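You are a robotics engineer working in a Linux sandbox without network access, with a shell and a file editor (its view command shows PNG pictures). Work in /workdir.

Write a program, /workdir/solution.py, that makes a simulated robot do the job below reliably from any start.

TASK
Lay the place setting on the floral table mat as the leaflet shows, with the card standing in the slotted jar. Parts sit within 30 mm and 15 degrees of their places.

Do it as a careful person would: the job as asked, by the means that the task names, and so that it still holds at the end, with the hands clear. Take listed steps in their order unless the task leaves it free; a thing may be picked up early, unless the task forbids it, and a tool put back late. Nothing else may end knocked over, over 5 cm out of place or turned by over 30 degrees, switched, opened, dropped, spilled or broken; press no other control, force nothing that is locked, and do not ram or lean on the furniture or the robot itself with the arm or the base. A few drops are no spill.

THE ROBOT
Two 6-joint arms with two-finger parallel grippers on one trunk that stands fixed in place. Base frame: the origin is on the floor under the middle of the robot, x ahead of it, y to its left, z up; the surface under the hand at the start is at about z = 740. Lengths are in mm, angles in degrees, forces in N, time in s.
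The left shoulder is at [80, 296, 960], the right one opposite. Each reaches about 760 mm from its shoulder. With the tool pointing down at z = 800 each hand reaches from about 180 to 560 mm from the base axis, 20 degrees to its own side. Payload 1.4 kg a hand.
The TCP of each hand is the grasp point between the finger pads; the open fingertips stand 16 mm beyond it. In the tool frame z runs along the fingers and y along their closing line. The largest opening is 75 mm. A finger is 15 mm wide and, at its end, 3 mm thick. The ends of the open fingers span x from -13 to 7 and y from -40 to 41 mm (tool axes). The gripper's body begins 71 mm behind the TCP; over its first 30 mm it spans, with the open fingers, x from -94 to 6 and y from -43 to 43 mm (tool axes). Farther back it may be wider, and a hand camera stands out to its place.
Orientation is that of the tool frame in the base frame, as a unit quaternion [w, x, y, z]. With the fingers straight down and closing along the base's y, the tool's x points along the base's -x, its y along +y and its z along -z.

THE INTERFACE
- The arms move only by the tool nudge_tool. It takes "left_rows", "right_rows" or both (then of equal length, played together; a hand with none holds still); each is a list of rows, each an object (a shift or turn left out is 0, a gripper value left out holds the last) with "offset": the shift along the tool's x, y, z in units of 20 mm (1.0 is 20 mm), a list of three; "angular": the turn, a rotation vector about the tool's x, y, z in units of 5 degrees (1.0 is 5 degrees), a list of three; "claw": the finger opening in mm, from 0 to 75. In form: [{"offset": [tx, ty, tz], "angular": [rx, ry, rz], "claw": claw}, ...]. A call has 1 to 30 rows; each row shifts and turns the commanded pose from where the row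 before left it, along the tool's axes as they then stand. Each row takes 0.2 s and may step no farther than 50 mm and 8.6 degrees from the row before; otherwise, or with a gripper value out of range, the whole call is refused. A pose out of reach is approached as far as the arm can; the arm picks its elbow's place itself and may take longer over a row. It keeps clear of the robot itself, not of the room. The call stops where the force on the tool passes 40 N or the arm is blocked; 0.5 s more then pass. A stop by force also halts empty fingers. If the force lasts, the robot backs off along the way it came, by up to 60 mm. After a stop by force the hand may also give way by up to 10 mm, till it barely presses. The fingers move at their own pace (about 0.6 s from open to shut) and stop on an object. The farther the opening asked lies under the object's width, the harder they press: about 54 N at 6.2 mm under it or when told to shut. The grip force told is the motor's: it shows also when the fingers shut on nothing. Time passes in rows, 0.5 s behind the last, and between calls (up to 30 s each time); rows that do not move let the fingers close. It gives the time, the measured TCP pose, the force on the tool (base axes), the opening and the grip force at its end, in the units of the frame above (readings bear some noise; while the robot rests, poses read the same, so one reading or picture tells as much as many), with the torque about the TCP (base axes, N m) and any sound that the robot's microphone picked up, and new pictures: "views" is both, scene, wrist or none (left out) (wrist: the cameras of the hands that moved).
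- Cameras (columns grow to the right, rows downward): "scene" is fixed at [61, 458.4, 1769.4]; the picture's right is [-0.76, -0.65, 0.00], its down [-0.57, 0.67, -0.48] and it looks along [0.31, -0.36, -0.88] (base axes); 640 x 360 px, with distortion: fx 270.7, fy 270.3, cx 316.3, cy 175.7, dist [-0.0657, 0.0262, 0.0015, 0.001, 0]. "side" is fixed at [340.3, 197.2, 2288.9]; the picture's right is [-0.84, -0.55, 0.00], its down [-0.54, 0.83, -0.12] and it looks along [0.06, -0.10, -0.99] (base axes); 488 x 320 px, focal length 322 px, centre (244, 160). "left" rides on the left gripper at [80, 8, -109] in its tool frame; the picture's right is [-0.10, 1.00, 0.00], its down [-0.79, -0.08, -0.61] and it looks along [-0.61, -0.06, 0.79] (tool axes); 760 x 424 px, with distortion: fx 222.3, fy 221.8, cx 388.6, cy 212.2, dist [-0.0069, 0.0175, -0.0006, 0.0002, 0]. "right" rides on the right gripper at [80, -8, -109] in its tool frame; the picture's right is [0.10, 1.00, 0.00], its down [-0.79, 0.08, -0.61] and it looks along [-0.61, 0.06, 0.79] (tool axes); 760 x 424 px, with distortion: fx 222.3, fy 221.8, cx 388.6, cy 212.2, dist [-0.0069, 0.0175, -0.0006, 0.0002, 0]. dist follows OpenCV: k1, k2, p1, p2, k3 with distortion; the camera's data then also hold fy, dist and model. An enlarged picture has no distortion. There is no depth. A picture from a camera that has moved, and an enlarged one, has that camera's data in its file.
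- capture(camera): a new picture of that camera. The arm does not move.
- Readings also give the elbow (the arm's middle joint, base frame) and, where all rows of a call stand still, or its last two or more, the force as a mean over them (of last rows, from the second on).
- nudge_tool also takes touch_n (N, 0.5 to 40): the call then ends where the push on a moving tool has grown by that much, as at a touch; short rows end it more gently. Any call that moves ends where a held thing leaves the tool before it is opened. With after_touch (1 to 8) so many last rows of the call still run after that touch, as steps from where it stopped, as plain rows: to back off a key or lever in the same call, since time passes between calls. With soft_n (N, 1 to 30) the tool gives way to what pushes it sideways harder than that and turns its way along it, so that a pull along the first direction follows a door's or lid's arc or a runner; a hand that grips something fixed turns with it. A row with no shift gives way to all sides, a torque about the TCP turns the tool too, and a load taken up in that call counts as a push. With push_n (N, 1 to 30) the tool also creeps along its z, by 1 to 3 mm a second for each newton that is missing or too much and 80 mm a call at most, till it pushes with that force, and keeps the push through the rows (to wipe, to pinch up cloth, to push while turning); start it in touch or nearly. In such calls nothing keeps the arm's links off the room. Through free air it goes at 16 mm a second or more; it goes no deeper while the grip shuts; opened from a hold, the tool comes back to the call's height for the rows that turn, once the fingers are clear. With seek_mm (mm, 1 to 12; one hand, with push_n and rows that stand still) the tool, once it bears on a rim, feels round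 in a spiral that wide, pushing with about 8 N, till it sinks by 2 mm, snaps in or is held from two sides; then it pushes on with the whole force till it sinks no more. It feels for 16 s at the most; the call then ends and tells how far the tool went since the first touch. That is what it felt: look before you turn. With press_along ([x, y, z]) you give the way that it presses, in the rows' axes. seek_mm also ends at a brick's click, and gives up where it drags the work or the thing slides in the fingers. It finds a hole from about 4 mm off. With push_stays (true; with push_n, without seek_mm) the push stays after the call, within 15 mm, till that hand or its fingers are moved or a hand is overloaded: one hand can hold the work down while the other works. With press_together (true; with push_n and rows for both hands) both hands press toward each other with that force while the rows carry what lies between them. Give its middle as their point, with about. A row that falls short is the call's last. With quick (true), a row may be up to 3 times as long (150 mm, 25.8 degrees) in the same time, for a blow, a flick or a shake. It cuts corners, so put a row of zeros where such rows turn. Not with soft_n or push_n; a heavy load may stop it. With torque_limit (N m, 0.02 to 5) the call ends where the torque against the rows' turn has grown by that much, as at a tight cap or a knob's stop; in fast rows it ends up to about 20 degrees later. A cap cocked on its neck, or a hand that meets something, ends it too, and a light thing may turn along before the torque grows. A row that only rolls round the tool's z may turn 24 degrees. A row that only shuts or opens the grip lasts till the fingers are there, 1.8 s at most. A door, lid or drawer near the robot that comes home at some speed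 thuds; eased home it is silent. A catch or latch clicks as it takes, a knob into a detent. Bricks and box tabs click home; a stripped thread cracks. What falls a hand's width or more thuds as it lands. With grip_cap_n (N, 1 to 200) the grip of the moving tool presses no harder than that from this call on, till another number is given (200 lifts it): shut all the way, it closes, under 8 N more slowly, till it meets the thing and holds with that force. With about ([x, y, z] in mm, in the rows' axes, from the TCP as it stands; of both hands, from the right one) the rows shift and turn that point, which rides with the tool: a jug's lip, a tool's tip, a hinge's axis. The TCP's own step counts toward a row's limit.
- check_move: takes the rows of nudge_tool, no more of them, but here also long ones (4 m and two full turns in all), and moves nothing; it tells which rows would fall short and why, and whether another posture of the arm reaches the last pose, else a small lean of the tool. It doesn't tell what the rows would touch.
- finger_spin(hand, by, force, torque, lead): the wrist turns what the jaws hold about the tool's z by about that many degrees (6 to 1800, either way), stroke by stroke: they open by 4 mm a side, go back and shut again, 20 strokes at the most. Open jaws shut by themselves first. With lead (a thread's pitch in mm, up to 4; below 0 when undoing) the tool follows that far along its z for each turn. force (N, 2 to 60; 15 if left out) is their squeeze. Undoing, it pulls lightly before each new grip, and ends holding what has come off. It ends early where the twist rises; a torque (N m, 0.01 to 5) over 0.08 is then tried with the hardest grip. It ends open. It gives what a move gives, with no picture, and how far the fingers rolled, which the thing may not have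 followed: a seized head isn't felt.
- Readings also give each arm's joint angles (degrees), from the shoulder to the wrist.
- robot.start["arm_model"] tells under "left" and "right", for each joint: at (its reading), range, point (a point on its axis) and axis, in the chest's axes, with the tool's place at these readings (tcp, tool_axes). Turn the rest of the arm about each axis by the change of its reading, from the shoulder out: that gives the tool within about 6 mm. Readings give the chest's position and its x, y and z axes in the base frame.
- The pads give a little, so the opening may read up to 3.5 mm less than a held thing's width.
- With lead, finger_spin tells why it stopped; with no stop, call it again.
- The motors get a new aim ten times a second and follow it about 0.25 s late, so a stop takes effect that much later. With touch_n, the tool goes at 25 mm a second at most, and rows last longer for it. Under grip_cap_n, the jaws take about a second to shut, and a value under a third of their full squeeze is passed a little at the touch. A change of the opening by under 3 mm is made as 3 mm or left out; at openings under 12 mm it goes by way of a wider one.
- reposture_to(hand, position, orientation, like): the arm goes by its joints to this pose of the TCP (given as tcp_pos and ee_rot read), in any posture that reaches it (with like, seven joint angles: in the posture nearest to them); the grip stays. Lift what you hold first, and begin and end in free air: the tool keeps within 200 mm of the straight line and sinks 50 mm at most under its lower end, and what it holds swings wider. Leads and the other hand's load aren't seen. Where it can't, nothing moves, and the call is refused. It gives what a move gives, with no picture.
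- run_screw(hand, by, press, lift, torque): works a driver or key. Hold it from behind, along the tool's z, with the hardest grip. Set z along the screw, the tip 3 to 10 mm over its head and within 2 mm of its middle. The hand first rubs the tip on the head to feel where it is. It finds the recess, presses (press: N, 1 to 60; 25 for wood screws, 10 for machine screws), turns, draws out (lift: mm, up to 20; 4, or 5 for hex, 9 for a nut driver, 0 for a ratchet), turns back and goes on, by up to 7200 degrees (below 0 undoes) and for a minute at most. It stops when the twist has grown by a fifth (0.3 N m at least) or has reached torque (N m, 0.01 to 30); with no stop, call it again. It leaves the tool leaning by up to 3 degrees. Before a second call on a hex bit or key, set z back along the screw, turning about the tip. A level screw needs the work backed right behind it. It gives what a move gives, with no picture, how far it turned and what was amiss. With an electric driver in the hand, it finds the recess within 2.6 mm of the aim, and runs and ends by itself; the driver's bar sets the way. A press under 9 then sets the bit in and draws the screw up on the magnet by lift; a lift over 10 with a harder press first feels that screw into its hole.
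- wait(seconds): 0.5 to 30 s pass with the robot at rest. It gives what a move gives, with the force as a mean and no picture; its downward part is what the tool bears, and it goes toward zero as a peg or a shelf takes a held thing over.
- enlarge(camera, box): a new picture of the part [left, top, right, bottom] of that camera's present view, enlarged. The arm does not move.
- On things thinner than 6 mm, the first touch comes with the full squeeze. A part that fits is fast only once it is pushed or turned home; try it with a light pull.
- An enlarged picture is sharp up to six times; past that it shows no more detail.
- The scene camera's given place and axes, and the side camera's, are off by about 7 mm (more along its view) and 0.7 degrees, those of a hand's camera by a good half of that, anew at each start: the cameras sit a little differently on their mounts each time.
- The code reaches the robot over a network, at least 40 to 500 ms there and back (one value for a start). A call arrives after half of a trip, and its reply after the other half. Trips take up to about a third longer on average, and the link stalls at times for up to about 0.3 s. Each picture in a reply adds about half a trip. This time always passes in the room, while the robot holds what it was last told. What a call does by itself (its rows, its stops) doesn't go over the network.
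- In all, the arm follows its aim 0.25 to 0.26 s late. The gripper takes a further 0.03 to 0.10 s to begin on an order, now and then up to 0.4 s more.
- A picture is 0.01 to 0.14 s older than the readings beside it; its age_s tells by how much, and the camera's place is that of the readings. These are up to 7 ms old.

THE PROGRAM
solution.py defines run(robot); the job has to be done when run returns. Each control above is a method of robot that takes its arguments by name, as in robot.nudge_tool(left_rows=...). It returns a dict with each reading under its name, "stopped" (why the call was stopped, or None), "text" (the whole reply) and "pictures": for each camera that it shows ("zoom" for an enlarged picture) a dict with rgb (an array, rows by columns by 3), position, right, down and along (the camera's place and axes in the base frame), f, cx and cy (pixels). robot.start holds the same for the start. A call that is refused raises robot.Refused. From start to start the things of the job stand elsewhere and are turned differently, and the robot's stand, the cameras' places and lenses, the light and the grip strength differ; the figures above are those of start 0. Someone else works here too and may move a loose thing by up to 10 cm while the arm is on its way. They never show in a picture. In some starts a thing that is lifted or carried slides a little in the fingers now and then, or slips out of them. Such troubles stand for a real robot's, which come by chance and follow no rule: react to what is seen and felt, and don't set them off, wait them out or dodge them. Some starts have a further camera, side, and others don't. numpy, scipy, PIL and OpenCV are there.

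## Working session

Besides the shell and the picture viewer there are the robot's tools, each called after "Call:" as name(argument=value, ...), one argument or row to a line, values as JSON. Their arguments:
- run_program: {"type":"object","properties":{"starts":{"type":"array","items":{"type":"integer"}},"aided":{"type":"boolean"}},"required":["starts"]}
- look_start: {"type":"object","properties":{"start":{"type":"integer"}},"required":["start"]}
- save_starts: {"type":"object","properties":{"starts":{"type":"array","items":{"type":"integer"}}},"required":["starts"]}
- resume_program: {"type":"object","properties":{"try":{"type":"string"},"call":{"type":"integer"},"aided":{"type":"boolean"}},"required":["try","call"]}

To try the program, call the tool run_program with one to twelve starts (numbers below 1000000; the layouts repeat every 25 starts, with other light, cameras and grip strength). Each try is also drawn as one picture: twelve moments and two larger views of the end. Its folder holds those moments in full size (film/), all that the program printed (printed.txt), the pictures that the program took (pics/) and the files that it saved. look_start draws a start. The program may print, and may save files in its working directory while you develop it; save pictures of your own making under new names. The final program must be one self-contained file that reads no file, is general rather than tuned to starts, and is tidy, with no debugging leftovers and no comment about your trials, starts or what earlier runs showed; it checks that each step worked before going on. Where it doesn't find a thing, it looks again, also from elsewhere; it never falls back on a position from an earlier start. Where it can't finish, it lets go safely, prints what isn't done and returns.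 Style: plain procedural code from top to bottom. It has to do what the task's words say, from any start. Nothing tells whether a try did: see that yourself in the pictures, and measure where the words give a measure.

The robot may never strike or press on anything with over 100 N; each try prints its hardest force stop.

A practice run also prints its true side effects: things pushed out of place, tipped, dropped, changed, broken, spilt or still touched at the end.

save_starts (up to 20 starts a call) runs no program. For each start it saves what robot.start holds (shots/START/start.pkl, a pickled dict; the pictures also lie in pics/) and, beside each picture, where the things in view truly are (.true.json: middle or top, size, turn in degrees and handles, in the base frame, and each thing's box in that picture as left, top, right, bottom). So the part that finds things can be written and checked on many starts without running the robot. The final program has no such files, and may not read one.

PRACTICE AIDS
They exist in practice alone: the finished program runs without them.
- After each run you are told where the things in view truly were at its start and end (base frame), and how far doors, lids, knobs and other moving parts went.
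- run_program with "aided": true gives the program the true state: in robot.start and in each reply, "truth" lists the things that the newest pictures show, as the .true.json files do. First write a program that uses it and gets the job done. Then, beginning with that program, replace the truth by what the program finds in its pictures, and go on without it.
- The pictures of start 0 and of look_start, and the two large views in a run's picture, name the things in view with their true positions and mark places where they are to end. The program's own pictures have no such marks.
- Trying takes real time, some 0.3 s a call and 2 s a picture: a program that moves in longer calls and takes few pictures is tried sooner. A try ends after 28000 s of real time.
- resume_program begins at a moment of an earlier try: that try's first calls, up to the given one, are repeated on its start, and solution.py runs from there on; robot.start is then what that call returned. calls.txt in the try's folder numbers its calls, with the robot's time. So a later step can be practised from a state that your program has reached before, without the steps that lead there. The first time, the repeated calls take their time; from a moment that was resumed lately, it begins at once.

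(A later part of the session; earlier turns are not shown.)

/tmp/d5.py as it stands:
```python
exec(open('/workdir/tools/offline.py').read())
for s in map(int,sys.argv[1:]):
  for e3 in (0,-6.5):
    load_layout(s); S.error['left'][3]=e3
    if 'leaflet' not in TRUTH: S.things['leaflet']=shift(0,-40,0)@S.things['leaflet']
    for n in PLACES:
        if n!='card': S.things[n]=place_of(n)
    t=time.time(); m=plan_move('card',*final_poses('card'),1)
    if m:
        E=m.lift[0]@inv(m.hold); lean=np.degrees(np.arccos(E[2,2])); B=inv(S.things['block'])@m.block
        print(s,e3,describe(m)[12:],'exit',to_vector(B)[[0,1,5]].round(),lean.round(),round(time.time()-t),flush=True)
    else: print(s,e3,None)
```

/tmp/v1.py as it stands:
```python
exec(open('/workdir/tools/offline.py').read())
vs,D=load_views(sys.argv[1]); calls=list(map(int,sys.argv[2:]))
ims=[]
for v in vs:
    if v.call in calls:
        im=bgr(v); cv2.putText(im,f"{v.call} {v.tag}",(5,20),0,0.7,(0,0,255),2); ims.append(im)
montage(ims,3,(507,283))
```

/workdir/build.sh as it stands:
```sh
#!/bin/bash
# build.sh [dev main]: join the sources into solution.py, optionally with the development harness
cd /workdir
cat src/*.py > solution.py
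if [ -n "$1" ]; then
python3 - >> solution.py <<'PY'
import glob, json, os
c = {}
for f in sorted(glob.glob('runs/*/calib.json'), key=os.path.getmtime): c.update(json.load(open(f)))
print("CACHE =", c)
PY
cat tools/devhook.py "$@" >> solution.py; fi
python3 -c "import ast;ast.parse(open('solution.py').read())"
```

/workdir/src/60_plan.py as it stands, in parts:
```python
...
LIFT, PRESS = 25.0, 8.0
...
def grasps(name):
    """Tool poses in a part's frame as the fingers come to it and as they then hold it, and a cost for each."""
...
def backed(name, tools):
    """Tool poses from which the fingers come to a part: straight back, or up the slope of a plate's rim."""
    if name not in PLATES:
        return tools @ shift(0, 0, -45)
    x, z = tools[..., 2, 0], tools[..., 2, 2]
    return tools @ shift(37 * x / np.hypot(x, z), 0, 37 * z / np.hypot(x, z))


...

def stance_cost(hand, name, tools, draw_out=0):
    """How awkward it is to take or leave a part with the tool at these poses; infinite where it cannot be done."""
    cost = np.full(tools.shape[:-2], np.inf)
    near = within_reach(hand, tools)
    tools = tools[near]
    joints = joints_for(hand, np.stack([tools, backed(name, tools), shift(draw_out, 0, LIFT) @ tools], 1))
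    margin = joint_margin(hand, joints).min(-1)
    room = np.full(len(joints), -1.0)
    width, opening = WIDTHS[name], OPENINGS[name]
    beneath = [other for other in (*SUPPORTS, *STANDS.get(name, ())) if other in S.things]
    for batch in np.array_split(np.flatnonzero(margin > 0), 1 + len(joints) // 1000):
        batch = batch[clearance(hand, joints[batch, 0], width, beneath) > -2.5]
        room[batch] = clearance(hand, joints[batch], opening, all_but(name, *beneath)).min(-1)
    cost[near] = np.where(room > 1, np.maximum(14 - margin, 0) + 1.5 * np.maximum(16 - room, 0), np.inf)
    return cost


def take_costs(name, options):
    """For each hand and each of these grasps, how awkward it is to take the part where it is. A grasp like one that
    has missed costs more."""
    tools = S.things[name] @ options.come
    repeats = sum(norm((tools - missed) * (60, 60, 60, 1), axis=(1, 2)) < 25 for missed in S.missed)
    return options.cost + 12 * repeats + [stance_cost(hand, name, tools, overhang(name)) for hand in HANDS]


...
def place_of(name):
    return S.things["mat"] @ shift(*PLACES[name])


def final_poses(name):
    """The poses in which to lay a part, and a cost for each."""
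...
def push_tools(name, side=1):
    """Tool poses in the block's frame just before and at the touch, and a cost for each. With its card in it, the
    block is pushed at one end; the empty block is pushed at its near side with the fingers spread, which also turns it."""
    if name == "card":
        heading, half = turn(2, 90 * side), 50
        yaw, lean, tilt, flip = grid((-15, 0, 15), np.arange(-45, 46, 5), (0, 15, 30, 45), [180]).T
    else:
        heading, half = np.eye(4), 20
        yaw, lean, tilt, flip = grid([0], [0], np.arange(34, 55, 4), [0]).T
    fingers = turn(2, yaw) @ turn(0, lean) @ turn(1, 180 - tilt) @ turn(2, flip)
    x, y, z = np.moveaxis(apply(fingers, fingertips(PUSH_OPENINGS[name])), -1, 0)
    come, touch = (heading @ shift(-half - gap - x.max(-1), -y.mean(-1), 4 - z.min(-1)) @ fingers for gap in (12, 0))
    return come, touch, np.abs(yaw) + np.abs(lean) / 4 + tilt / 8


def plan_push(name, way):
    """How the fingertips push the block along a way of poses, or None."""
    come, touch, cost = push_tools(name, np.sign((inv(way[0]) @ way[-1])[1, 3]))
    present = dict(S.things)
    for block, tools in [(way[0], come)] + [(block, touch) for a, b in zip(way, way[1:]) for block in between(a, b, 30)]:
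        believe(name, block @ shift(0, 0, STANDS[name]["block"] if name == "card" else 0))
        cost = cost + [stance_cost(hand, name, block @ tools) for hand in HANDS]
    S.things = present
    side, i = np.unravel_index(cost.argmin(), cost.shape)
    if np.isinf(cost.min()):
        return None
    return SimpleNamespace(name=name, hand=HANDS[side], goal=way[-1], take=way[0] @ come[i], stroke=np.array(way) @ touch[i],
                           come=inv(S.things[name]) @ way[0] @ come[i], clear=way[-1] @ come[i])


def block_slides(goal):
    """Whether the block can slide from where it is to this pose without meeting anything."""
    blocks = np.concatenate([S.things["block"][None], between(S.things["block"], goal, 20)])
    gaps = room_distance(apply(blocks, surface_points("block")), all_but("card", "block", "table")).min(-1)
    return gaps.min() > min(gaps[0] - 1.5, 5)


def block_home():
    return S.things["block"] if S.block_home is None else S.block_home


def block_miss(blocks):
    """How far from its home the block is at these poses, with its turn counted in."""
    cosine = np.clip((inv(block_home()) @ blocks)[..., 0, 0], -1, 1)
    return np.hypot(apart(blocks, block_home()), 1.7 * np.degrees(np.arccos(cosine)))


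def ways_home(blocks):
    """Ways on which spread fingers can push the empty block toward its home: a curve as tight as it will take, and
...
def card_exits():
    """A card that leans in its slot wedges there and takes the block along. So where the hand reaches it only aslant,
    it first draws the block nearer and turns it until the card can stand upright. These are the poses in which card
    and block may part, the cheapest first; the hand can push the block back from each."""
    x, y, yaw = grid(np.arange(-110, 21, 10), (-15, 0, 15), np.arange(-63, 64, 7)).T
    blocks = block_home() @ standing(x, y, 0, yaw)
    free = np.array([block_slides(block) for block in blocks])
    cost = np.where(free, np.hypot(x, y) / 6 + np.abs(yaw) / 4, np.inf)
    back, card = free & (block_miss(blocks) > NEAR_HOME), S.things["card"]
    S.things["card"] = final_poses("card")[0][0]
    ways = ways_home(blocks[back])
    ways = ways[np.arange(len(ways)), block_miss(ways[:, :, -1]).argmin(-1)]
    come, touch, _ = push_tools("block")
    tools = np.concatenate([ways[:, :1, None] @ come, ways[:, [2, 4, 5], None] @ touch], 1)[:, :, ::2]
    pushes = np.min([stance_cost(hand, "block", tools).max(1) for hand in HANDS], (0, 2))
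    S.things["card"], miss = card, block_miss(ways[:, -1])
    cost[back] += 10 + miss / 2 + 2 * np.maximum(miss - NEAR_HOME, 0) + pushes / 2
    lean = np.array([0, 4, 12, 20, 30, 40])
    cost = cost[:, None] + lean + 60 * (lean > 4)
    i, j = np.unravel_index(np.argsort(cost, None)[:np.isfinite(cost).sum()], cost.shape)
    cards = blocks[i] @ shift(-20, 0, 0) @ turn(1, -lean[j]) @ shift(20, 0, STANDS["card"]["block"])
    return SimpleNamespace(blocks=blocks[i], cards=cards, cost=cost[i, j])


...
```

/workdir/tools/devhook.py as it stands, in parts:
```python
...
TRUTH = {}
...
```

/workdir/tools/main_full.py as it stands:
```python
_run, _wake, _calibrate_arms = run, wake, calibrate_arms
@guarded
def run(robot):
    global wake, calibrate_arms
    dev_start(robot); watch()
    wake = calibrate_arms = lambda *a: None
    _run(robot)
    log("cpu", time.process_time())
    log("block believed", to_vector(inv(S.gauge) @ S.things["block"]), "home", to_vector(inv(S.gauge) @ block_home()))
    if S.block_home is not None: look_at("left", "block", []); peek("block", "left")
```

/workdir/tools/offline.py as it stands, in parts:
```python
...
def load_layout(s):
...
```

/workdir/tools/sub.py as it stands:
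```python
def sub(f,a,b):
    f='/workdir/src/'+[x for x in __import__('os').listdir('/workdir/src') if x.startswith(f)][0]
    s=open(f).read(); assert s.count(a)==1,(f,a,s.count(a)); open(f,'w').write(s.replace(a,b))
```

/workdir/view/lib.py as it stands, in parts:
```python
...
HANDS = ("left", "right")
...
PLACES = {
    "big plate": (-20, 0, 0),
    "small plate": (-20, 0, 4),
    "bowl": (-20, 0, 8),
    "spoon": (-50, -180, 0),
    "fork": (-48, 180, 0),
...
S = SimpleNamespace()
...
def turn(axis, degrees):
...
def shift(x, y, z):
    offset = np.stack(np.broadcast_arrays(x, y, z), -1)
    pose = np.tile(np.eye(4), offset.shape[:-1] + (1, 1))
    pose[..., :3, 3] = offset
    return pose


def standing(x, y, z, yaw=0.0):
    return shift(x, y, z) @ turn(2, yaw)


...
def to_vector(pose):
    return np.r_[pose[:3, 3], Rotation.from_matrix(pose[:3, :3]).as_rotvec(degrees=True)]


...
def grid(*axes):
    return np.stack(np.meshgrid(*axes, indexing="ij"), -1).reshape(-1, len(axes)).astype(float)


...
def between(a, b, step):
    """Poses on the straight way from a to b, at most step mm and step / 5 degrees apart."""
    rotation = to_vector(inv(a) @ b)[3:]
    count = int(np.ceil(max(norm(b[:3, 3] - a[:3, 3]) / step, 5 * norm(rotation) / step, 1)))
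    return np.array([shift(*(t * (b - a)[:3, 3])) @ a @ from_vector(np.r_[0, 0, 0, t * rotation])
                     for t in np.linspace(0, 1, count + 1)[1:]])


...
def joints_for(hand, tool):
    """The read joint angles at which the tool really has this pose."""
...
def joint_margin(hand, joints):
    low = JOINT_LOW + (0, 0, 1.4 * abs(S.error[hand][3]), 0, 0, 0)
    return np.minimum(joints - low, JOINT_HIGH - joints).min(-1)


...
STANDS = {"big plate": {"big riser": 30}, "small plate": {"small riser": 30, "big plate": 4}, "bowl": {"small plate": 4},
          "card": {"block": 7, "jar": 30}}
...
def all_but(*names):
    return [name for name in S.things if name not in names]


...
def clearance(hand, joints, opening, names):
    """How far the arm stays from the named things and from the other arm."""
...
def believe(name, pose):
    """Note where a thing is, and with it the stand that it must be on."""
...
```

```bash
cd /workdir; cat > /tmp/d6.py <<'EOF'
exec(open('/workdir/tools/offline.py').read())
for s,e3 in ((22,0),(22,-6.5),(17,-6.5),(17,0)):
    load_layout(s); S.error['left'][3]=e3
    if 'leaflet' not in TRUTH: S.things['leaflet']=shift(0,-40,0)@S.things['leaflet']
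    for n in PLACES:
        if n!='card': S.things[n]=place_of(n)
    print('layout',s,e3,'block',to_vector(S.things['block'])[[0,1,5]],'jar',S.things['jar'][:2,3])
    opt=grasps('card'); tc=take_costs('card',opt)[0]
    goal=final_poses('card')[0]
    lc=stance_cost('left','card',goal[0]@opt.hold)
    ok=np.isfinite(tc+lc); holds={}
    for i in np.flatnonzero(ok):
        k=opt.hold[i].round(3).tobytes(); 
        if k not in holds or (tc+lc)[i]<holds[k][0]: holds[k]=((tc+lc)[i],opt.hold[i])
    x, y, yaw = grid(np.arange(-110, 21, 10), (-15, 0, 15), np.arange(-63, 64, 7)).T
    blocks = block_home() @ standing(x, y, 0, yaw)
    free = np.array([block_slides(b) for b in blocks])
    best=np.full(len(blocks),np.inf)
    cards=blocks@shift(-20,0,0)@turn(1,-4)@shift(20,0,7)
    for c,h in holds.values(): best=np.minimum(best,c+stance_cost('left','card',cards@h)/2)
    best[~free]=np.inf
    idx=np.argsort(best+np.hypot(x,y)/6+abs(yaw)/4)[:min(10,np.isfinite(best).sum())]
    S.things['card']=goal[0]
    for i in idx:
        w=ways_home(blocks[i]); ms=block_miss(w[:,-1]); out=[]
        for j in np.argsort(ms)[:4]:
            tools=w[j][:,None]@push_tools('block')[1]
            q=joints_for('left',tools); mg=joint_margin('left',q); cl=clearance('left',q,68,all_but('block','table'))
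            out.append((int(ms[j]),int(np.where(mg>0,cl,-99).min(0).max()),int(np.where(mg>0,cl,-99).max(1).min())))
        print('  ',x[i],y[i],yaw[i],round(best[i]),out)
EOF
time python3 /tmp/d6.py
```

```text
layout 22 0 block [675. 308. -32.] jar [536. 120.]
   -20.0 -15.0 63.0 70 [(48, 11, 11), (48, 11, 11), (49, 11, 11), (50, 11, 11)]
   -30.0 -15.0 63.0 69 [(43, 4, 4), (43, 4, 4), (44, 4, 4), (45, 4, 4)]
   -40.0 0.0 63.0 69 [(50, 3, 4), (50, 4, 4), (50, 3, 4), (52, 4, 4)]
   -30.0 0.0 63.0 71 [(53, 9, 10), (54, 9, 10), (54, 10, 10), (55, 9, 10)]
   -30.0 -15.0 56.0 73 [(35, 5, 5), (36, 5, 5), (36, 5, 5), (38, 5, 5)]
   -10.0 -15.0 63.0 74 [(54, 16, 16), (55, 16, 16), (55, 14, 16), (57, 12, 16)]
   -40.0 0.0 56.0 75 [(41, 4, 4), (41, 4, 4), (42, 4, 4), (43, 4, 4)]
   -40.0 15.0 63.0 74 [(63, 8, 8), (63, 8, 8), (64, 8, 8), (64, 8, 8)]
   -20.0 0.0 63.0 79 [(58, 16, 17), (58, 16, 17), (58, 17, 17), (59, 13, 17)]
   0.0 -15.0 63.0 82 [(61, 17, 19), (61, 17, 19), (63, 17, 19), (65, 13, 19)]
layout 22 -6.5 block [675. 308. -32.] jar [536. 120.]
   -30.0 -15.0 63.0 117 [(43, 2, 4), (43, -7, 2), (44, 4, 4), (45, -7, 2)]
   -20.0 -15.0 63.0 132 [(48, 2, 11), (48, 2, 11), (49, -7, 2), (50, 10, 11)]
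   -40.0 0.0 63.0 131 [(50, -4, 2), (50, 3, 4), (50, -12, -8), (52, 3, 4)]
layout 17 -6.5 block [710. 232. -13.] jar [486. 170.]
   -30.0 -15.0 56.0 85 [(35, -99, -99), (36, -99, -99), (36, -99, -99), (38, -99, -99)]
   -20.0 -15.0 63.0 85 [(48, -99, -99), (48, -99, -99), (49, -99, -99), (50, -99, -99)]
   -10.0 0.0 63.0 88 [(62, -99, -99), (62, -99, -99), (64, -99, -99), (66, -99, -99)]
   -40.0 0.0 56.0 85 [(41, -5, -5), (41, -5, -5), (42, -5, -5), (43, -5, -5)]
   -30.0 0.0 63.0 85 [(53, -99, -99), (54, -99, -99), (54, -99, -99), (55, -99, -99)]
   -20.0 0.0 63.0 87 [(58, -99, -99), (58, -99, -99), (58, -99, -99), (59, -99, -99)]
   -20.0 -15.0 56.0 88 [(41, -99, -99), (41, -99, -99), (42, -99, -99), (44, -99, -99)]
   -50.0 -15.0 49.0 85 [(15, -13, -6), (17, -16, -6), (18, -11, -5), (22, -16, -6)]
   -40.0 -15.0 56.0 85 [(29, -5, -5), (30, -5, -5), (31, -5, -5), (33, -5, -5)]
   -30.0 0.0 56.0 87 [(45, -99, -99), (45, -99, -99), (46, -99, -99), (47, -99, -99)]
layout 17 0 block [710. 232. -13.] jar [486. 170.]
   -10.0 0.0 49.0 64 [(47, -4, -4), (47, -4, -4), (48, -4, -4), (49, -4, -4)]
   0.0 0.0 56.0 64 [(60, -14, -14), (61, -14, -14), (62, -14, -14), (64, -14, -14)]
   0.0 0.0 49.0 66 [(53, -8, -8), (53, -8, -8), (54, -8, -8), (55, -8, -8)]
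   -20.0 0.0 42.0 64 [(33, 7, 7), (33, 7, 7), (34, 7, 7), (36, 7, 7)]
   -20.0 -15.0 42.0 64 [(27, 0, 0), (27, 0, 0), (29, 0, 0), (30, 0, 0)]
   -10.0 -15.0 49.0 63 [(41, -9, -9), (41, -9, -9), (42, -9, -9), (44, -11, -9)]
   0.0 -15.0 49.0 64 [(48, -17, -17), (48, -17, -17), (50, -17, -17), (50, -17, -17)]
   -30.0 0.0 42.0 63 [(27, 14, 15), (29, 14, 15), (29, 13, 15), (32, 8, 15)]
   -20.0 0.0 49.0 63 [(41, -2, 0), (41, 0, 0), (43, -2, 0), (43, 0, 0)]
   -10.0 0.0 56.0 63 [(55, -10, -10), (55, -10, -10), (55, -10, -10), (57, -10, -10)]
real	0m50.307s
user	0m48.637s
sys	0m1.149s
```

```bash
cd /workdir; cat > /tmp/e2.py <<'EOF'
exec(open('/workdir/tools/sub.py').read())
sub('60', '''def stance_cost(hand, name, tools, draw_out=0):
    """How awkward it is to take or leave a part with the tool at these poses; infinite where it cannot be done."""''',
'''def stance_cost(hand, name, tools, draw_out=0, passing=False):
    """How awkward it is to take or leave a part with the tool at these poses, or only to pass through them;
    infinite where it cannot be done."""''')
sub('60', '''    joints = joints_for(hand, np.stack([tools, backed(name, tools), shift(draw_out, 0, LIFT) @ tools], 1))
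''', '''    joints = joints_for(hand, np.stack([tools] if passing else [tools, backed(name, tools), shift(draw_out, 0, LIFT) @ tools], 1))
''')
sub('60', "grid([0], [0], np.arange(34, 55, 4), [0]).T", "grid([0], (-7, 0, 7), np.arange(34, 55, 4), [0]).T")
sub('60', '''def plan_push(name, way):
    """How the fingertips push the block along a way of poses, or None."""
    come, touch, cost = push_tools(name, np.sign((inv(way[0]) @ way[-1])[1, 3]))
    present = dict(S.things)
    for block, tools in [(way[0], come)] + [(block, touch) for a, b in zip(way, way[1:]) for block in between(a, b, 30)]:
        believe(name, block @ shift(0, 0, STANDS[name]["block"] if name == "card" else 0))
        cost = cost + [stance_cost(hand, name, block @ tools) for hand in HANDS]
    S.things = present
''', '''def push_costs(name, ways, come, touch):
    """For each hand, way of the block and pair of tool poses, how awkward the push is at its worst."""
    present, costs = S.things, []
    S.things = {other: pose for other, pose in present.items() if other not in (name, "block")}
    for hand in HANDS:
        cost = stance_cost(hand, name, ways[:, :1] @ come)
        for index in range(ways.shape[1] - 1, 0, -1):
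            i, j = np.nonzero(np.isfinite(cost))
            there = stance_cost(hand, name, ways[i, index] @ touch[j], passing=index < ways.shape[1] - 1)
            cost[i, j] = np.maximum(cost[i, j], there)
        costs.append(cost)
    S.things = present
    return np.array(costs)


def plan_push(name, way):
    """How the fingertips push the block along a way of poses, or None."""
    come, touch, cost = push_tools(name, np.sign((inv(way[0]) @ way[-1])[1, 3]))
    blocks = np.concatenate([way[:1]] + [between(a, b, 25) for a, b in zip(way, way[1:])])
    cost = cost + 2 * push_costs(name, blocks[None], come, touch)[:, 0]
''')
sub('60', '''    come, touch, _ = push_tools("block")
    tools = np.concatenate([ways[:, :1, None] @ come, ways[:, [2, 4, 5], None] @ touch], 1)[:, :, ::2]
    pushes = np.min([stance_cost(hand, "block", tools).max(1) for hand in HANDS], (0, 2))
''', '''    pushes = push_costs("block", ways[:, [0, 2, 4, 5]], *push_tools("block")[:2]).min((0, 2))
''')
EOF
python3 /tmp/e2.py; time python3 /tmp/d5.py 17 22 23 2>&1 | cut -c1-250
```

```text
17 0 l c 109 last q[ 0 75 44 18 49 55]->[-5 45 92 34 60 79] mis39 lean14 at[  0. -32.  46.] exit [-50. -15.  49.] 0.0 29
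17 -6.5 l c 139 last q[-2 74 51  6 36 46]->[-5 50 81 46 60 80] mis52 lean21 at[  0. -32.  46.] exit [-100.  -15.   35.] 0.0 16
22 0 l c 143 last q[ 6 69 46 41 42 77]->[-15  54  67  44  44  69] mis50 lean14 at[  0. -32.  46.] exit [-30. -15.  56.] 4.0 18
22 -6.5 l c 210 last q[10 75 46 30 57 81]->[-8 62 59 52 59 74] mis55 lean28 at[  0. -16.  46.] exit [-30. -15.  63.] 4.0 12
23 0 l c 116 last q[-1 74 49  4 36 40]->[-9 54 74 36 59 72] mis50 lean14 at[-0. 32. 46.] exit [-60. -15.  28.] 0.0 24
23 -6.5 l c 164 last q[-2 80 41  6 30 48]->[-9 62 59 51 59 73] mis55 lean28 at[-0. 32. 46.] exit [-70. -15.  35.] 4.0 15
real	1m55.306s
user	1m53.438s
sys	0m2.002s
```

```bash
cd /workdir; ./build.sh tools/main_full.py
```

```text
(no output)
```

Call:
run_program(
  starts=[25,30,32,33,34,35,36,37],
  aided=true,
)

```text
start 25: the program ran to its end; ended at 938 s after 296 calls; force stops 0; side effects: none; picture: runs/031_start25/film.png
truly, at the start (base frame, mm): blue-rimmed plate middle [298.0, 396.0, 780.0], turned -97.0 degrees; small lattice plate middle [328.0, -393.0, 780.0], turned -119.0 degrees; blue floral bowl middle [601.0, -420.0, 774.0], turned -172.0 degrees; bamboo fork middle [506.0, 416.0, 764.0], turned -172.0 degrees; bamboo spoon middle [702.0, 287.0, 746.0], turned -30.0 degrees; green glass middle [587.0, -566.0, 790.0], turned 111.0 degrees; slotted jar middle [513.0, 240.0, 761.0], turned -85.0 degrees; green-edged card middle [580.0, 249.0, 774.0], turned -88.0 degrees; plate riser middle [328.0, -393.0, 755.0], turned -119.0 degrees; plate riser middle [298.0, 396.0, 755.0], turned -97.0 degrees; floral table mat middle [366.0, -50.0, 742.0], turned -90.0 degrees; cutlery rest middle [533.0, 417.0, 749.0], turned -82.0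 degrees
truly, at the end (base frame, mm): blue-rimmed plate middle [343.0, -47.0, 755.0], turned -96.0 degrees; small lattice plate middle [339.0, -45.0, 759.0], turned -129.0 degrees; blue floral bowl middle [349.0, -51.0, 786.0], turned -101.0 degrees; bamboo fork middle [320.0, 130.0, 751.0], turned -90.0 degrees; bamboo spoon middle [317.0, -233.0, 751.0], turned -89.0 degrees; green glass middle [483.0, -219.0, 795.0], turned 148.0 degrees; slotted jar middle [486.0, 121.0, 766.0], turned -90.0 degrees; green-edged card middle [487.0, 118.0, 802.0], turned -90.0 degrees; card block middle [582.0, 249.0, 750.0], turned -80.0 degrees; cutlery rest middle [533.0, 417.0, 749.0], turned -82.0 degrees; plate riser middle [328.0, -393.0, 755.0], turned -119.0 degrees; plate riser middle [298.0, 396.0, 755.0], turned -97.0 degrees; place setting leaflet middle [715.0, -50.0, 873.0], turned -94.0 degrees; floral table mat middle [366.0, -50.0, 742.0], turned -90.0 degrees
The place setting is laid.

start 30: the program ran to its end; ended at 996 s after 304 calls; force stops 0; side effects: none; picture: runs/031_start30/film.png
truly, at the start (base frame, mm): blue-rimmed plate middle [328.0, 353.0, 780.0], turned -96.0 degrees; small lattice plate middle [257.0, -419.0, 780.0], turned -65.0 degrees; blue floral bowl middle [513.0, -355.0, 774.0], turned 161.0 degrees; bamboo fork middle [518.0, 399.0, 764.0], turned 180.0 degrees; bamboo spoon middle [655.0, 314.0, 746.0], turned 170.0 degrees; green glass middle [692.0, -477.0, 790.0], turned 62.0 degrees; slotted jar middle [527.0, 229.0, 761.0], turned -111.0 degrees; green-edged card middle [607.0, 208.0, 774.0], turned -75.0 degrees; floral table mat middle [366.0, -50.0, 742.0], turned -90.0 degrees;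 cutlery rest middle [545.0, 396.0, 749.0], turned -90.0 degrees
truly, at the end (base frame, mm): blue-rimmed plate middle [351.0, -54.0, 755.0], turned -118.0 degrees; small lattice plate middle [346.0, -53.0, 759.0], turned -55.0 degrees; blue floral bowl middle [349.0, -53.0, 786.0], turned -147.0 degrees; bamboo fork middle [313.0, 131.0, 751.0], turned -90.0 degrees; bamboo spoon middle [317.0, -229.0, 751.0], turned -89.0 degrees; green glass middle [486.0, -221.0, 795.0], turned 122.0 degrees; slotted jar middle [484.0, 121.0, 766.0], turned -89.0 degrees; green-edged card middle [484.0, 120.0, 802.0], turned -89.0 degrees; card block middle [607.0, 208.0, 750.0], turned -75.0 degrees; plate riser middle [257.0, -419.0, 755.0], turned -65.0 degrees; cutlery rest middle [545.0, 396.0, 749.0], turned -90.0 degrees; plate riser middle [328.0, 353.0, 755.0], turned -96.0 degrees; place setting leaflet middle [721.0, -89.0, 873.0], turned -89.0 degrees; floral table mat middle [366.0, -50.0, 742.0], turned -90.0 degrees
The place setting is laid.

start 32: the program ran to its end; ended at 969 s after 309 calls; force stops 0; side effects: none; picture: runs/031_start32/film.png
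truly, at the start (base frame, mm): blue-rimmed plate middle [292.0, 428.0, 780.0], turned -88.0 degrees; small lattice plate middle [241.0, -366.0, 780.0], turned -68.0 degrees; blue floral bowl middle [512.0, -352.0, 774.0], turned -98.0 degrees; bamboo fork middle [570.0, 475.0, 764.0], turned -176.0 degrees; bamboo spoon middle [687.0, 341.0, 746.0], turned -6.0 degrees; green glass middle [640.0, -409.0, 790.0], turned 176.0 degrees; slotted jar middle [481.0, 295.0, 761.0], turned 115.0 degrees; green-edged card middle [604.0, 254.0, 774.0], turned -110.0 degrees; plate riser middle [241.0, -366.0, 755.0], turned -68.0 degrees; plate riser middle [292.0, 428.0, 755.0], turned -88.0 degrees; card block middle [604.0, 254.0, 750.0], turned -110.0 degrees; floral table mat middle [366.0, 0.0, 742.0], turned -90.0 degrees; cutlery rest middle [549.0, 456.0, 749.0], turned -104.0 degrees
truly, at the end (base frame, mm): blue-rimmed plate middle [344.0, 0.0, 755.0], turned -98.0 degrees; small lattice plate middle [340.0, -3.0, 759.0], turned -48.0 degrees; blue floral bowl middle [344.0, -2.0, 786.0], turned -46.0 degrees; bamboo fork middle [313.0, 179.0, 751.0], turned -90.0 degrees; bamboo spoon middle [314.0, -181.0, 751.0], turned -90.0 degrees; green glass middle [485.0, -168.0, 795.0], turned -134.0 degrees; slotted jar middle [487.0, 169.0, 766.0], turned 92.0 degrees; green-edged card middle [487.0, 169.0, 802.0], turned -87.0 degrees; card block middle [584.0, 260.0, 750.0], turned -109.0 degrees; cutlery rest middle [549.0, 456.0, 749.0], turned -104.0 degrees; plate riser middle [241.0, -366.0, 755.0], turned -68.0 degrees; place setting leaflet middle [716.0, -30.0, 873.0], turned -91.0 degrees; plate riser middle [292.0, 428.0, 755.0], turned -88.0 degrees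; floral table mat middle [366.0, 0.0, 742.0], turned -90.0 degrees
The place setting is laid.

start 33: the program ran to its end; ended at 1142 s after 360 calls; force stops 0; side effects: none; picture: runs/031_start33/film.png
truly, at the start (base frame, mm): blue-rimmed plate middle [273.0, 429.0, 780.0], turned -62.0 degrees; small lattice plate middle [297.0, -358.0, 780.0], turned -83.0 degrees; blue floral bowl middle [586.0, -365.0, 774.0], turned -151.0 degrees; bamboo fork middle [530.0, 515.0, 764.0], turned 167.0 degrees; bamboo spoon middle [640.0, 504.0, 746.0], turned -26.0 degrees; green glass middle [601.0, -563.0, 790.0], turned -73.0 degrees; slotted jar middle [527.0, 277.0, 761.0], turned -86.0 degrees; green-edged card middle [638.0, 271.0, 774.0], turned -116.0 degrees; plate riser middle [297.0, -358.0, 755.0], turned -83.0 degrees; plate riser middle [273.0, 429.0, 755.0], turned -62.0 degrees; floral table mat middle [366.0, 0.0, 742.0], turned -90.0 degrees; card block middle [638.0, 271.0, 750.0], turned -116.0 degrees; cutlery rest middle [556.0, 506.0, 749.0], turned -103.0 degrees
truly, at the end (base frame, mm): blue-rimmed plate middle [347.0, 0.0, 755.0], turned -62.0 degrees; small lattice plate middle [343.0, 3.0, 759.0], turned -72.0 degrees; blue floral bowl middle [350.0, 0.0, 786.0], turned -90.0 degrees; bamboo fork middle [324.0, 180.0, 751.0], turned -90.0 degrees; bamboo spoon middle [313.0, -179.0, 751.0], turned -90.0 degrees; green glass middle [487.0, -170.0, 795.0], turned -3.0 degrees; slotted jar middle [489.0, 170.0, 766.0], turned -88.0 degrees; green-edged card middle [488.0, 171.0, 802.0], turned -87.0 degrees; card block middle [645.0, 273.0, 750.0], turned -113.0 degrees; cutlery rest middle [556.0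, 506.0, 749.0], turned -103.0 degrees; plate riser middle [297.0, -358.0, 755.0], turned -83.0 degrees; plate riser middle [273.0, 429.0, 755.0], turned -62.0 degrees; place setting leaflet middle [684.0, -19.0, 873.0], turned -85.0 degrees; floral table mat middle [366.0, 0.0, 742.0], turned -90.0 degrees
The place setting is laid.

start 34: the program ran to its end; ended at 259 s after 96 calls; force stops 0; side effects: none; picture: runs/031_start34/film.png
truly, at the start (base frame, mm): blue-rimmed plate middle [307.0, 369.0, 780.0], turned -77.0 degrees; small lattice plate middle [247.0, -366.0, 780.0], turned -87.0 degrees; blue floral bowl middle [520.0, -401.0, 774.0], turned 39.0 degrees; bamboo fork middle [648.0, 393.0, 746.0], turned 177.0 degrees; bamboo spoon middle [559.0, 434.0, 764.0], turned -179.0 degrees; green glass middle [418.0, -568.0, 790.0], turned -62.0 degrees; slotted jar middle [525.0, 226.0, 761.0], turned -104.0 degrees; green-edged card middle [600.0, 261.0, 774.0], turned -86.0 degrees; plate riser middle [247.0, -366.0, 755.0], turned -87.0 degrees; floral table mat middle [366.0, -50.0, 742.0], turned -90.0 degrees; cutlery rest middle [532.0, 430.0, 749.0], turned -89.0 degrees; card block middle [600.0, 261.0, 750.0], turned -86.0 degrees; place setting leaflet middle [709.0, -45.0, 873.0], turned -86.0 degrees
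truly, at the end (base frame, mm): blue-rimmed plate middle [307.0, 369.0, 780.0], turned -77.0 degrees; small lattice plate middle [247.0, -366.0, 780.0], turned -87.0 degrees; blue floral bowl middle [520.0, -401.0, 774.0], turned 39.0 degrees; bamboo fork middle [648.0, 393.0, 746.0], turned 177.0 degrees; bamboo spoon middle [559.0, 434.0, 764.0], turned -179.0 degrees; green glass middle [418.0, -568.0, 790.0], turned -62.0 degrees; slotted jar middle [525.0, 226.0, 761.0], turned -104.0 degrees; green-edged card middle [600.0, 261.0, 774.0], turned -86.0 degrees; plate riser middle [247.0, -366.0, 755.0], turned -87.0 degrees; cutlery rest middle [532.0, 430.0, 749.0], turned -89.0 degrees; card block middle [600.0, 261.0, 750.0], turned -86.0 degrees; floral table mat middle [366.0, -50.0, 742.0], turned -90.0 degrees
the big plate is not to be found
Not done: big plate, small plate, bowl, spoon, fork, glass, jar, card
Traceback (most recent call last):
  File "solution.py", line 2000, in run
    try: main(robot)
         ~~~~^^^^^^^
  File "solution.py", line 2044, in run
    log("block believed", to_vector(inv(S.gauge) @ S.things["block"]), "home", to_vector(inv(S.gauge) @ block_home()))
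                                                   ~~~~~~~~^^^^^^^^^
KeyError: 'block'

start 35: the program ran to its end; ended at 1224 s after 330 calls; force stops 0; side effects: none; picture: runs/031_start35/film.png
truly, at the start (base frame, mm): blue-rimmed plate middle [298.0, 426.0, 780.0], turned -103.0 degrees; small lattice plate middle [302.0, -419.0, 780.0], turned -114.0 degrees; blue floral bowl middle [537.0, -352.0, 774.0], turned -95.0 degrees; bamboo fork middle [456.0, 215.0, 751.0], turned -100.0 degrees; bamboo spoon middle [601.0, 576.0, 760.0], turned -57.0 degrees; green glass middle [552.0, -497.0, 790.0], turned 9.0 degrees; slotted jar middle [682.0, 323.0, 761.0], turned -124.0 degrees; green-edged card middle [554.0, 316.0, 774.0], turned -123.0 degrees; plate riser middle [302.0, -419.0, 755.0], turned -114.0 degrees; card block middle [554.0, 316.0, 750.0], turned -123.0 degrees; floral table mat middle [366.0, 0.0, 742.0], turned -90.0 degrees; cutlery rest middle [578.0, 477.0, 749.0], turned -101.0 degrees
truly, at the end (base frame, mm): blue-rimmed plate middle [343.0, -3.0, 755.0], turned -103.0 degrees; small lattice plate middle [340.0, -3.0, 759.0], turned -111.0 degrees; blue floral bowl middle [348.0, -5.0, 786.0], turned -43.0 degrees; bamboo fork middle [313.0, 181.0, 751.0], turned -90.0 degrees; bamboo spoon middle [316.0, -178.0, 751.0], turned -92.0 degrees; green glass middle [484.0, -173.0, 795.0], turned 46.0 degrees; slotted jar middle [481.0, 171.0, 766.0], turned -89.0 degrees; green-edged card middle [481.0, 174.0, 802.0], turned -89.0 degrees; card block middle [553.0, 316.0, 750.0], turned -123.0 degrees; cutlery rest middle [578.0, 477.0, 749.0], turned -101.0 degrees; plate riser middle [302.0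, -419.0, 755.0], turned -114.0 degrees; plate riser middle [298.0, 426.0, 755.0], turned -103.0 degrees; place setting leaflet middle [722.0, 21.0, 873.0], turned -92.0 degrees; floral table mat middle [366.0, 0.0, 742.0], turned -90.0 degrees
The place setting is laid.

start 36: the program ran to its end; ended at 1025 s after 310 calls; force stops 0; side effects: none; picture: runs/031_start36/film.png
truly, at the start (base frame, mm): blue-rimmed plate middle [260.0, 349.0, 780.0], turned -93.0 degrees; small lattice plate middle [317.0, -333.0, 780.0], turned -77.0 degrees; blue floral bowl middle [587.0, -384.0, 774.0], turned -172.0 degrees; bamboo fork middle [467.0, 517.0, 764.0], turned 167.0 degrees; bamboo spoon middle [557.0, 512.0, 757.0], turned 3.0 degrees; green glass middle [538.0, -524.0, 790.0], turned 68.0 degrees; slotted jar middle [441.0, 301.0, 761.0], turned -100.0 degrees; green-edged card middle [611.0, 290.0, 774.0], turned -115.0 degrees; plate riser middle [317.0, -333.0, 755.0], turned -77.0 degrees; plate riser middle [260.0, 349.0, 755.0], turned -93.0 degrees; card block middle [611.0, 290.0, 750.0], turned -115.0 degrees; floral table mat middle [366.0, 0.0, 742.0], turned -90.0 degrees; cutlery rest middle [493.0, 509.0, 749.0], turned -103.0 degrees
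truly, at the end (base frame, mm): blue-rimmed plate middle [340.0, 13.0, 755.0], turned -112.0 degrees; small lattice plate middle [338.0, 10.0, 759.0], turned -65.0 degrees; blue floral bowl middle [349.0, -1.0, 786.0], turned -111.0 degrees; bamboo fork middle [315.0, 180.0, 751.0], turned -90.0 degrees; bamboo spoon middle [319.0, -179.0, 751.0], turned -90.0 degrees; green glass middle [486.0, -170.0, 795.0], turned 127.0 degrees; slotted jar middle [487.0, 171.0, 766.0], turned -88.0 degrees; green-edged card middle [487.0, 174.0, 802.0], turned -88.0 degrees; card block middle [610.0, 292.0, 750.0], turned -115.0 degrees; plate riser middle [317.0, -333.0, 755.0], turned -77.0 degrees; cutlery rest middle [493.0, 509.0, 749.0], turned -103.0 degrees; place setting leaflet middle [695.0, -46.0, 873.0], turned -94.0 degrees; plate riser middle [260.0, 349.0, 755.0], turned -93.0 degrees; floral table mat middle [366.0, 0.0, 742.0], turned -90.0 degrees
The place setting is laid.

start 37: the program ran to its end; ended at 1084 s after 301 calls; force stops 0; side effects: none; picture: runs/031_start37/film.png
truly, at the start (base frame, mm): blue-rimmed plate middle [252.0, 439.0, 780.0], turned -98.0 degrees; small lattice plate middle [249.0, -335.0, 780.0], turned -83.0 degrees; blue floral bowl middle [537.0, -330.0, 774.0], turned -115.0 degrees; bamboo fork middle [509.0, 216.0, 751.0], turned -89.0 degrees; bamboo spoon middle [589.0, 505.0, 749.0], turned -34.0 degrees; green glass middle [610.0, -539.0, 790.0], turned -33.0 degrees; slotted jar middle [474.0, 306.0, 761.0], turned -62.0 degrees; green-edged card middle [605.0, 303.0, 774.0], turned -112.0 degrees; plate riser middle [249.0, -335.0, 755.0], turned -83.0 degrees; plate riser middle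 [252.0, 439.0, 755.0], turned -98.0 degrees; floral table mat middle [366.0, 0.0, 742.0], turned -90.0 degrees; cutlery rest middle [504.0, 482.0, 749.0], turned -103.0 degrees; card block middle [605.0, 303.0, 750.0], turned -112.0 degrees
truly, at the end (base frame, mm): blue-rimmed plate middle [346.0, 1.0, 755.0], turned -110.0 degrees; small lattice plate middle [344.0, 4.0, 759.0], turned -62.0 degrees; blue floral bowl middle [351.0, 1.0, 786.0], turned -64.0 degrees; bamboo fork middle [317.0, 180.0, 751.0], turned -90.0 degrees; bamboo spoon middle [317.0, -181.0, 751.0], turned -89.0 degrees; green glass middle [486.0, -169.0, 795.0], turned 36.0 degrees; slotted jar middle [486.0, 170.0, 766.0], turned -89.0 degrees; green-edged card middle [486.0, 169.0, 802.0], turned -89.0 degrees; card block middle [590.0, 309.0, 750.0], turned -112.0 degrees; cutlery rest middle [503.0, 481.0, 749.0], turned -104.0 degrees; plate riser middle [249.0, -335.0, 755.0], turned -83.0 degrees; place setting leaflet middle [725.0, 0.0, 873.0], turned -90.0 degrees; plate riser middle [252.0, 439.0, 755.0], turned -98.0 degrees; floral table mat middle [366.0, 0.0, 742.0], turned -90.0 degrees
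The place setting is laid.
```

```bash
cd /workdir; grep -v '^#' runs/031_start34/log.txt | cut -c1-200 | head -30; python3 /tmp/v1.py runs/031_start34 $(python3 - <<'EOF'
import pickle
D=pickle.load(open('/workdir/runs/031_start34/views.pkl','rb'))
print(*[e['call'] for e in D['views']][:12])
EOF
)
```

```text
gauge [ 0.9 50.2  0.   0.   0.  -0. ]
search @26 leaflet v10 0.45 seen1.0 [616 -64 740   8] err[  2 -62   0] yaw4 next[0.4, 0.37] (3s)
search @30 leaflet v2 0.74 seen1.0 [645 -95 740   5] err[ 31 -93   0] yaw1 next[0.63, 0.59] (1s)
search @34 leaflet v2 0.80 seen0.9 [647 -78 740   6] err[ 34 -76   0] yaw2 next[0.69, 0.45] (1s)
search @34 big plate v10 0.30 seen1.0 [329 373 770   0] err[ 21 -46   0] next[] (1s)
search @53 big plate v8 0.17 seen1.0 [337 359 740   0] err[ 29 -60 -30] next[] (3s)
search @74 big plate v8 0.22 seen1.0 [338 368 740   0] err[ 30 -51 -30] next[] (3s)
cpu 33.046987028
Traceback (most recent call last):
  File "solution.py", line 2000, in run
    try: main(robot)
         ~~~~^^^^^^^
  File "solution.py", line 2044, in run
    log("block believed", to_vector(inv(S.gauge) @ S.things["block"]), "home", to_vector(inv(S.gauge) @ block_home()))
                                                   ~~~~~~~~^^^^^^^^^
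KeyError: 'block'
```

View /workdir/view/a.png

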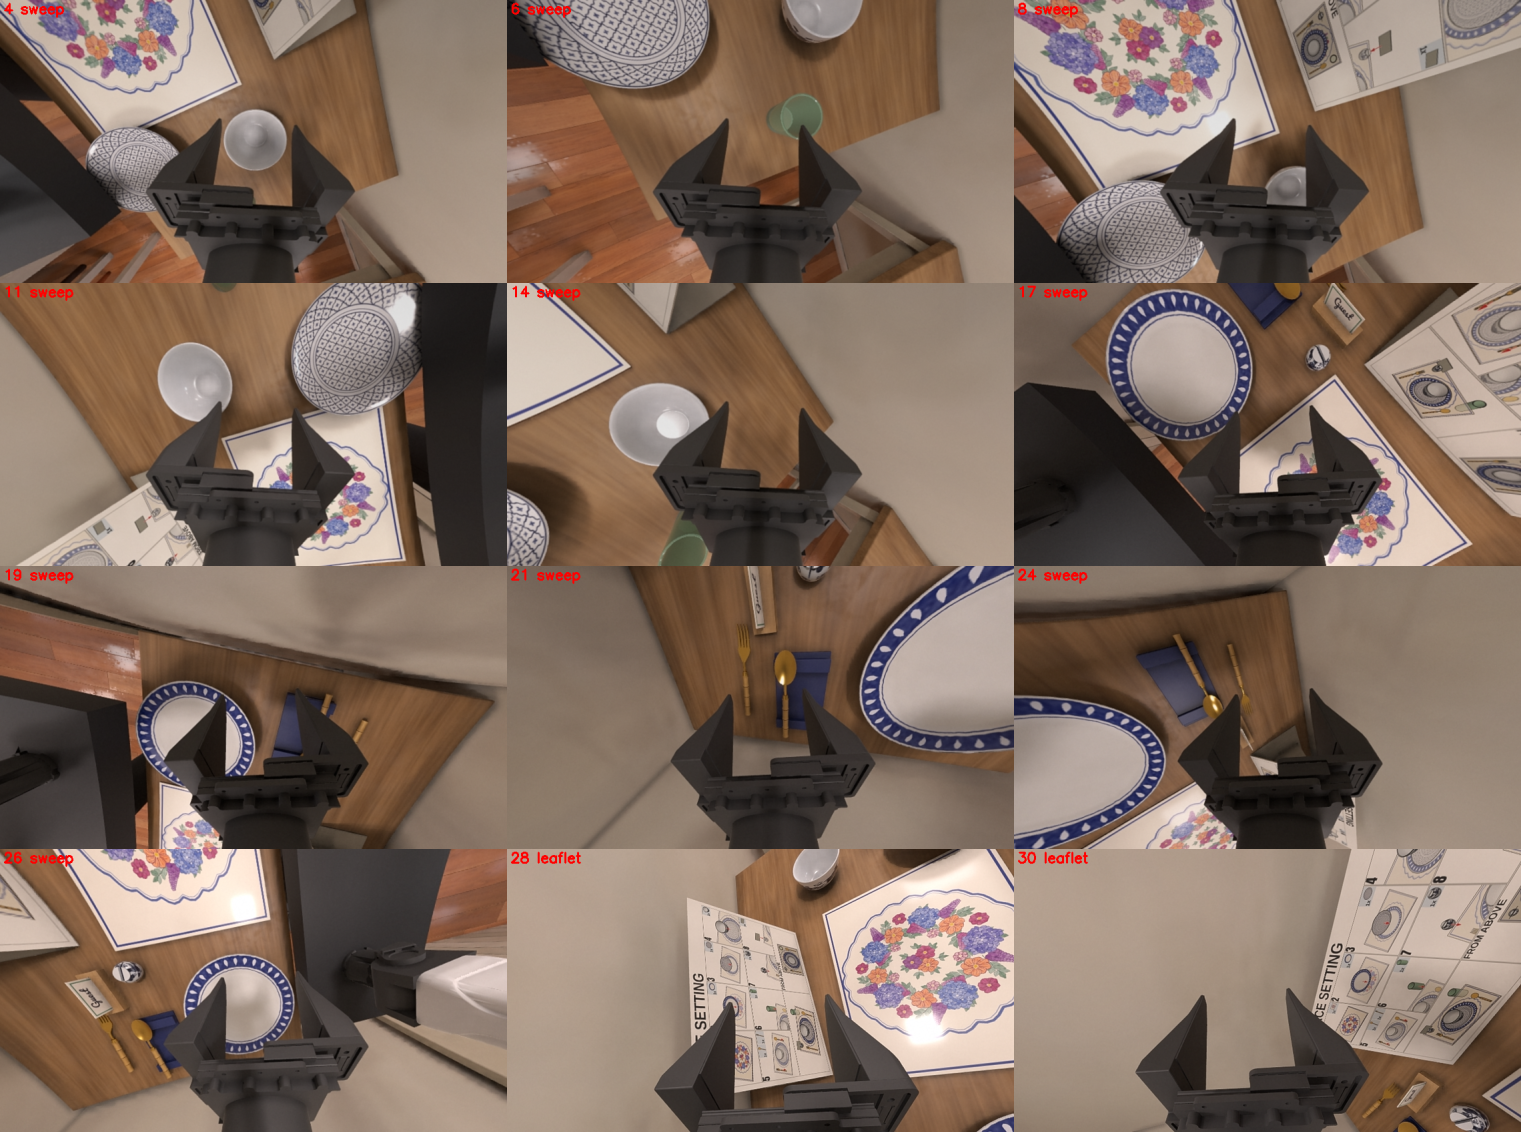

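```bash
cd /workdir; ls runs/031_start34 runs/031_start33; python3 - <<'EOF'
import json,glob,pickle
j=json.load(open(sorted(glob.glob('/workdir/runs/031_start34/pics/*left.json'))[0])); print({k:j[k] for k in ('f','cx','cy')})
for f in sorted(glob.glob('/workdir/runs/*/calib.json')):
    c=json.load(open(f)); k=list(c)[0]
    if k.startswith(f"{j['f']:.1f}"): print(f,k,[round(r[3]) for r in c[k]['mat']])
EOF
for s in 25 30 32 33 35 36 37; do echo == $s; grep -v '^#' runs/031_start$s/log.txt | grep -E "FAILED|False|NONE|NO VIEW|gauge|cpu|out_of|push_block|set_aside" | cut -c1-150; done
```

```text
runs/031_start33:
calib.json
calls.txt
film
film.png
log.txt
pics
printed.txt
solution.py
views.pkl

runs/031_start34:
calls.txt
film
film.png
log.txt
pics
printed.txt
solution.py
views.pkl
{'f': 222.3, 'cx': 388.6, 'cy': 212.2}
/workdir/runs/024_start24/calib.json 222.3_388.6_212.2_227_-48 [413, -52, 745, 1]
/workdir/runs/024_start51/calib.json 222.3_388.6_212.2_303_-89 [416, -49, 745, 1]
/workdir/runs/024_start6/calib.json 222.3_388.6_212.2_306_-368 [367, 53, 745, 1]
/workdir/runs/024_start67/calib.json 222.3_388.6_212.2_305_-298 [367, 0, 745, 1]
/workdir/runs/024_start72/calib.json 222.3_388.6_212.2_311_-27 [420, -53, 745, 1]
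/workdir/runs/024_start73/calib.json 222.3_388.6_212.2_309_-96 [418, -97, 745, 1]
/workdir/runs/027_start44/calib.json 222.3_388.6_212.2_327_-299 [366, 2, 745, 1]
/workdir/runs/030_start70/calib.json 222.3_388.6_212.2_276_-302 [365, 53, 745, 1]
/workdir/runs/031_start25/calib.json 222.3_388.6_212.2_230_-300 [366, -52, 745, 1]
/workdir/runs/031_start30/calib.json 222.3_388.6_212.2_225_-299 [365, -51, 745, 1]
/workdir/runs/031_start32/calib.json 222.3_388.6_212.2_336_-300 [365, 0, 745, 1]
/workdir/runs/031_start33/calib.json 222.3_388.6_212.2_288_-300 [368, 0, 745, 1]
/workdir/runs/031_start35/calib.json 222.3_388.6_212.2_281_-298 [366, -2, 745, 1]
/workdir/runs/031_start36/calib.json 222.3_388.6_212.2_330_-302 [367, 5, 745, 1]
/workdir/runs/031_start37/calib.json 222.3_388.6_212.2_294_-301 [366, 0, 745, 1]
== 25
gauge [-0.2 -0.9  0.   0.   0.  -0.2]
out_of_place @292 [] (9s)
cpu 326.156387105
== 30
gauge [-0.9 -0.7  0.   0.   0.  -0.1]
out_of_place @300 [] (9s)
cpu 343.815753238
== 32
gauge [-1.3  0.6  0.   0.   0.  -0.1]
out_of_place @305 [] (10s)
cpu 314.370820588
== 33
gauge [ 1.7  1.1  0.   0.   0.  -0.1]
make_room @297 card False (0s)
push_block @340 left goal [641. 271. -24.] dir [ 0.7 -0.1 -0.7] (0s)
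out_of_place @356 [] (7s)
cpu 407.940586293
== 35
gauge [ 0.  -1.   0.   0.   0.  -0.2]
set_down @239 FAILED (0s)
come_to @250 FAILED (1s)
out_of_place @326 [] (10s)
cpu 392.348544929
== 36
gauge [0.8 2.2 0.  0.  0.  0.5]
out_of_place @306 [] (12s)
cpu 366.902300282
== 37
gauge [ 0.1  0.7  0.   0.   0.  -0.1]
out_of_place @297 [] (9s)
cpu 344.588062059
```

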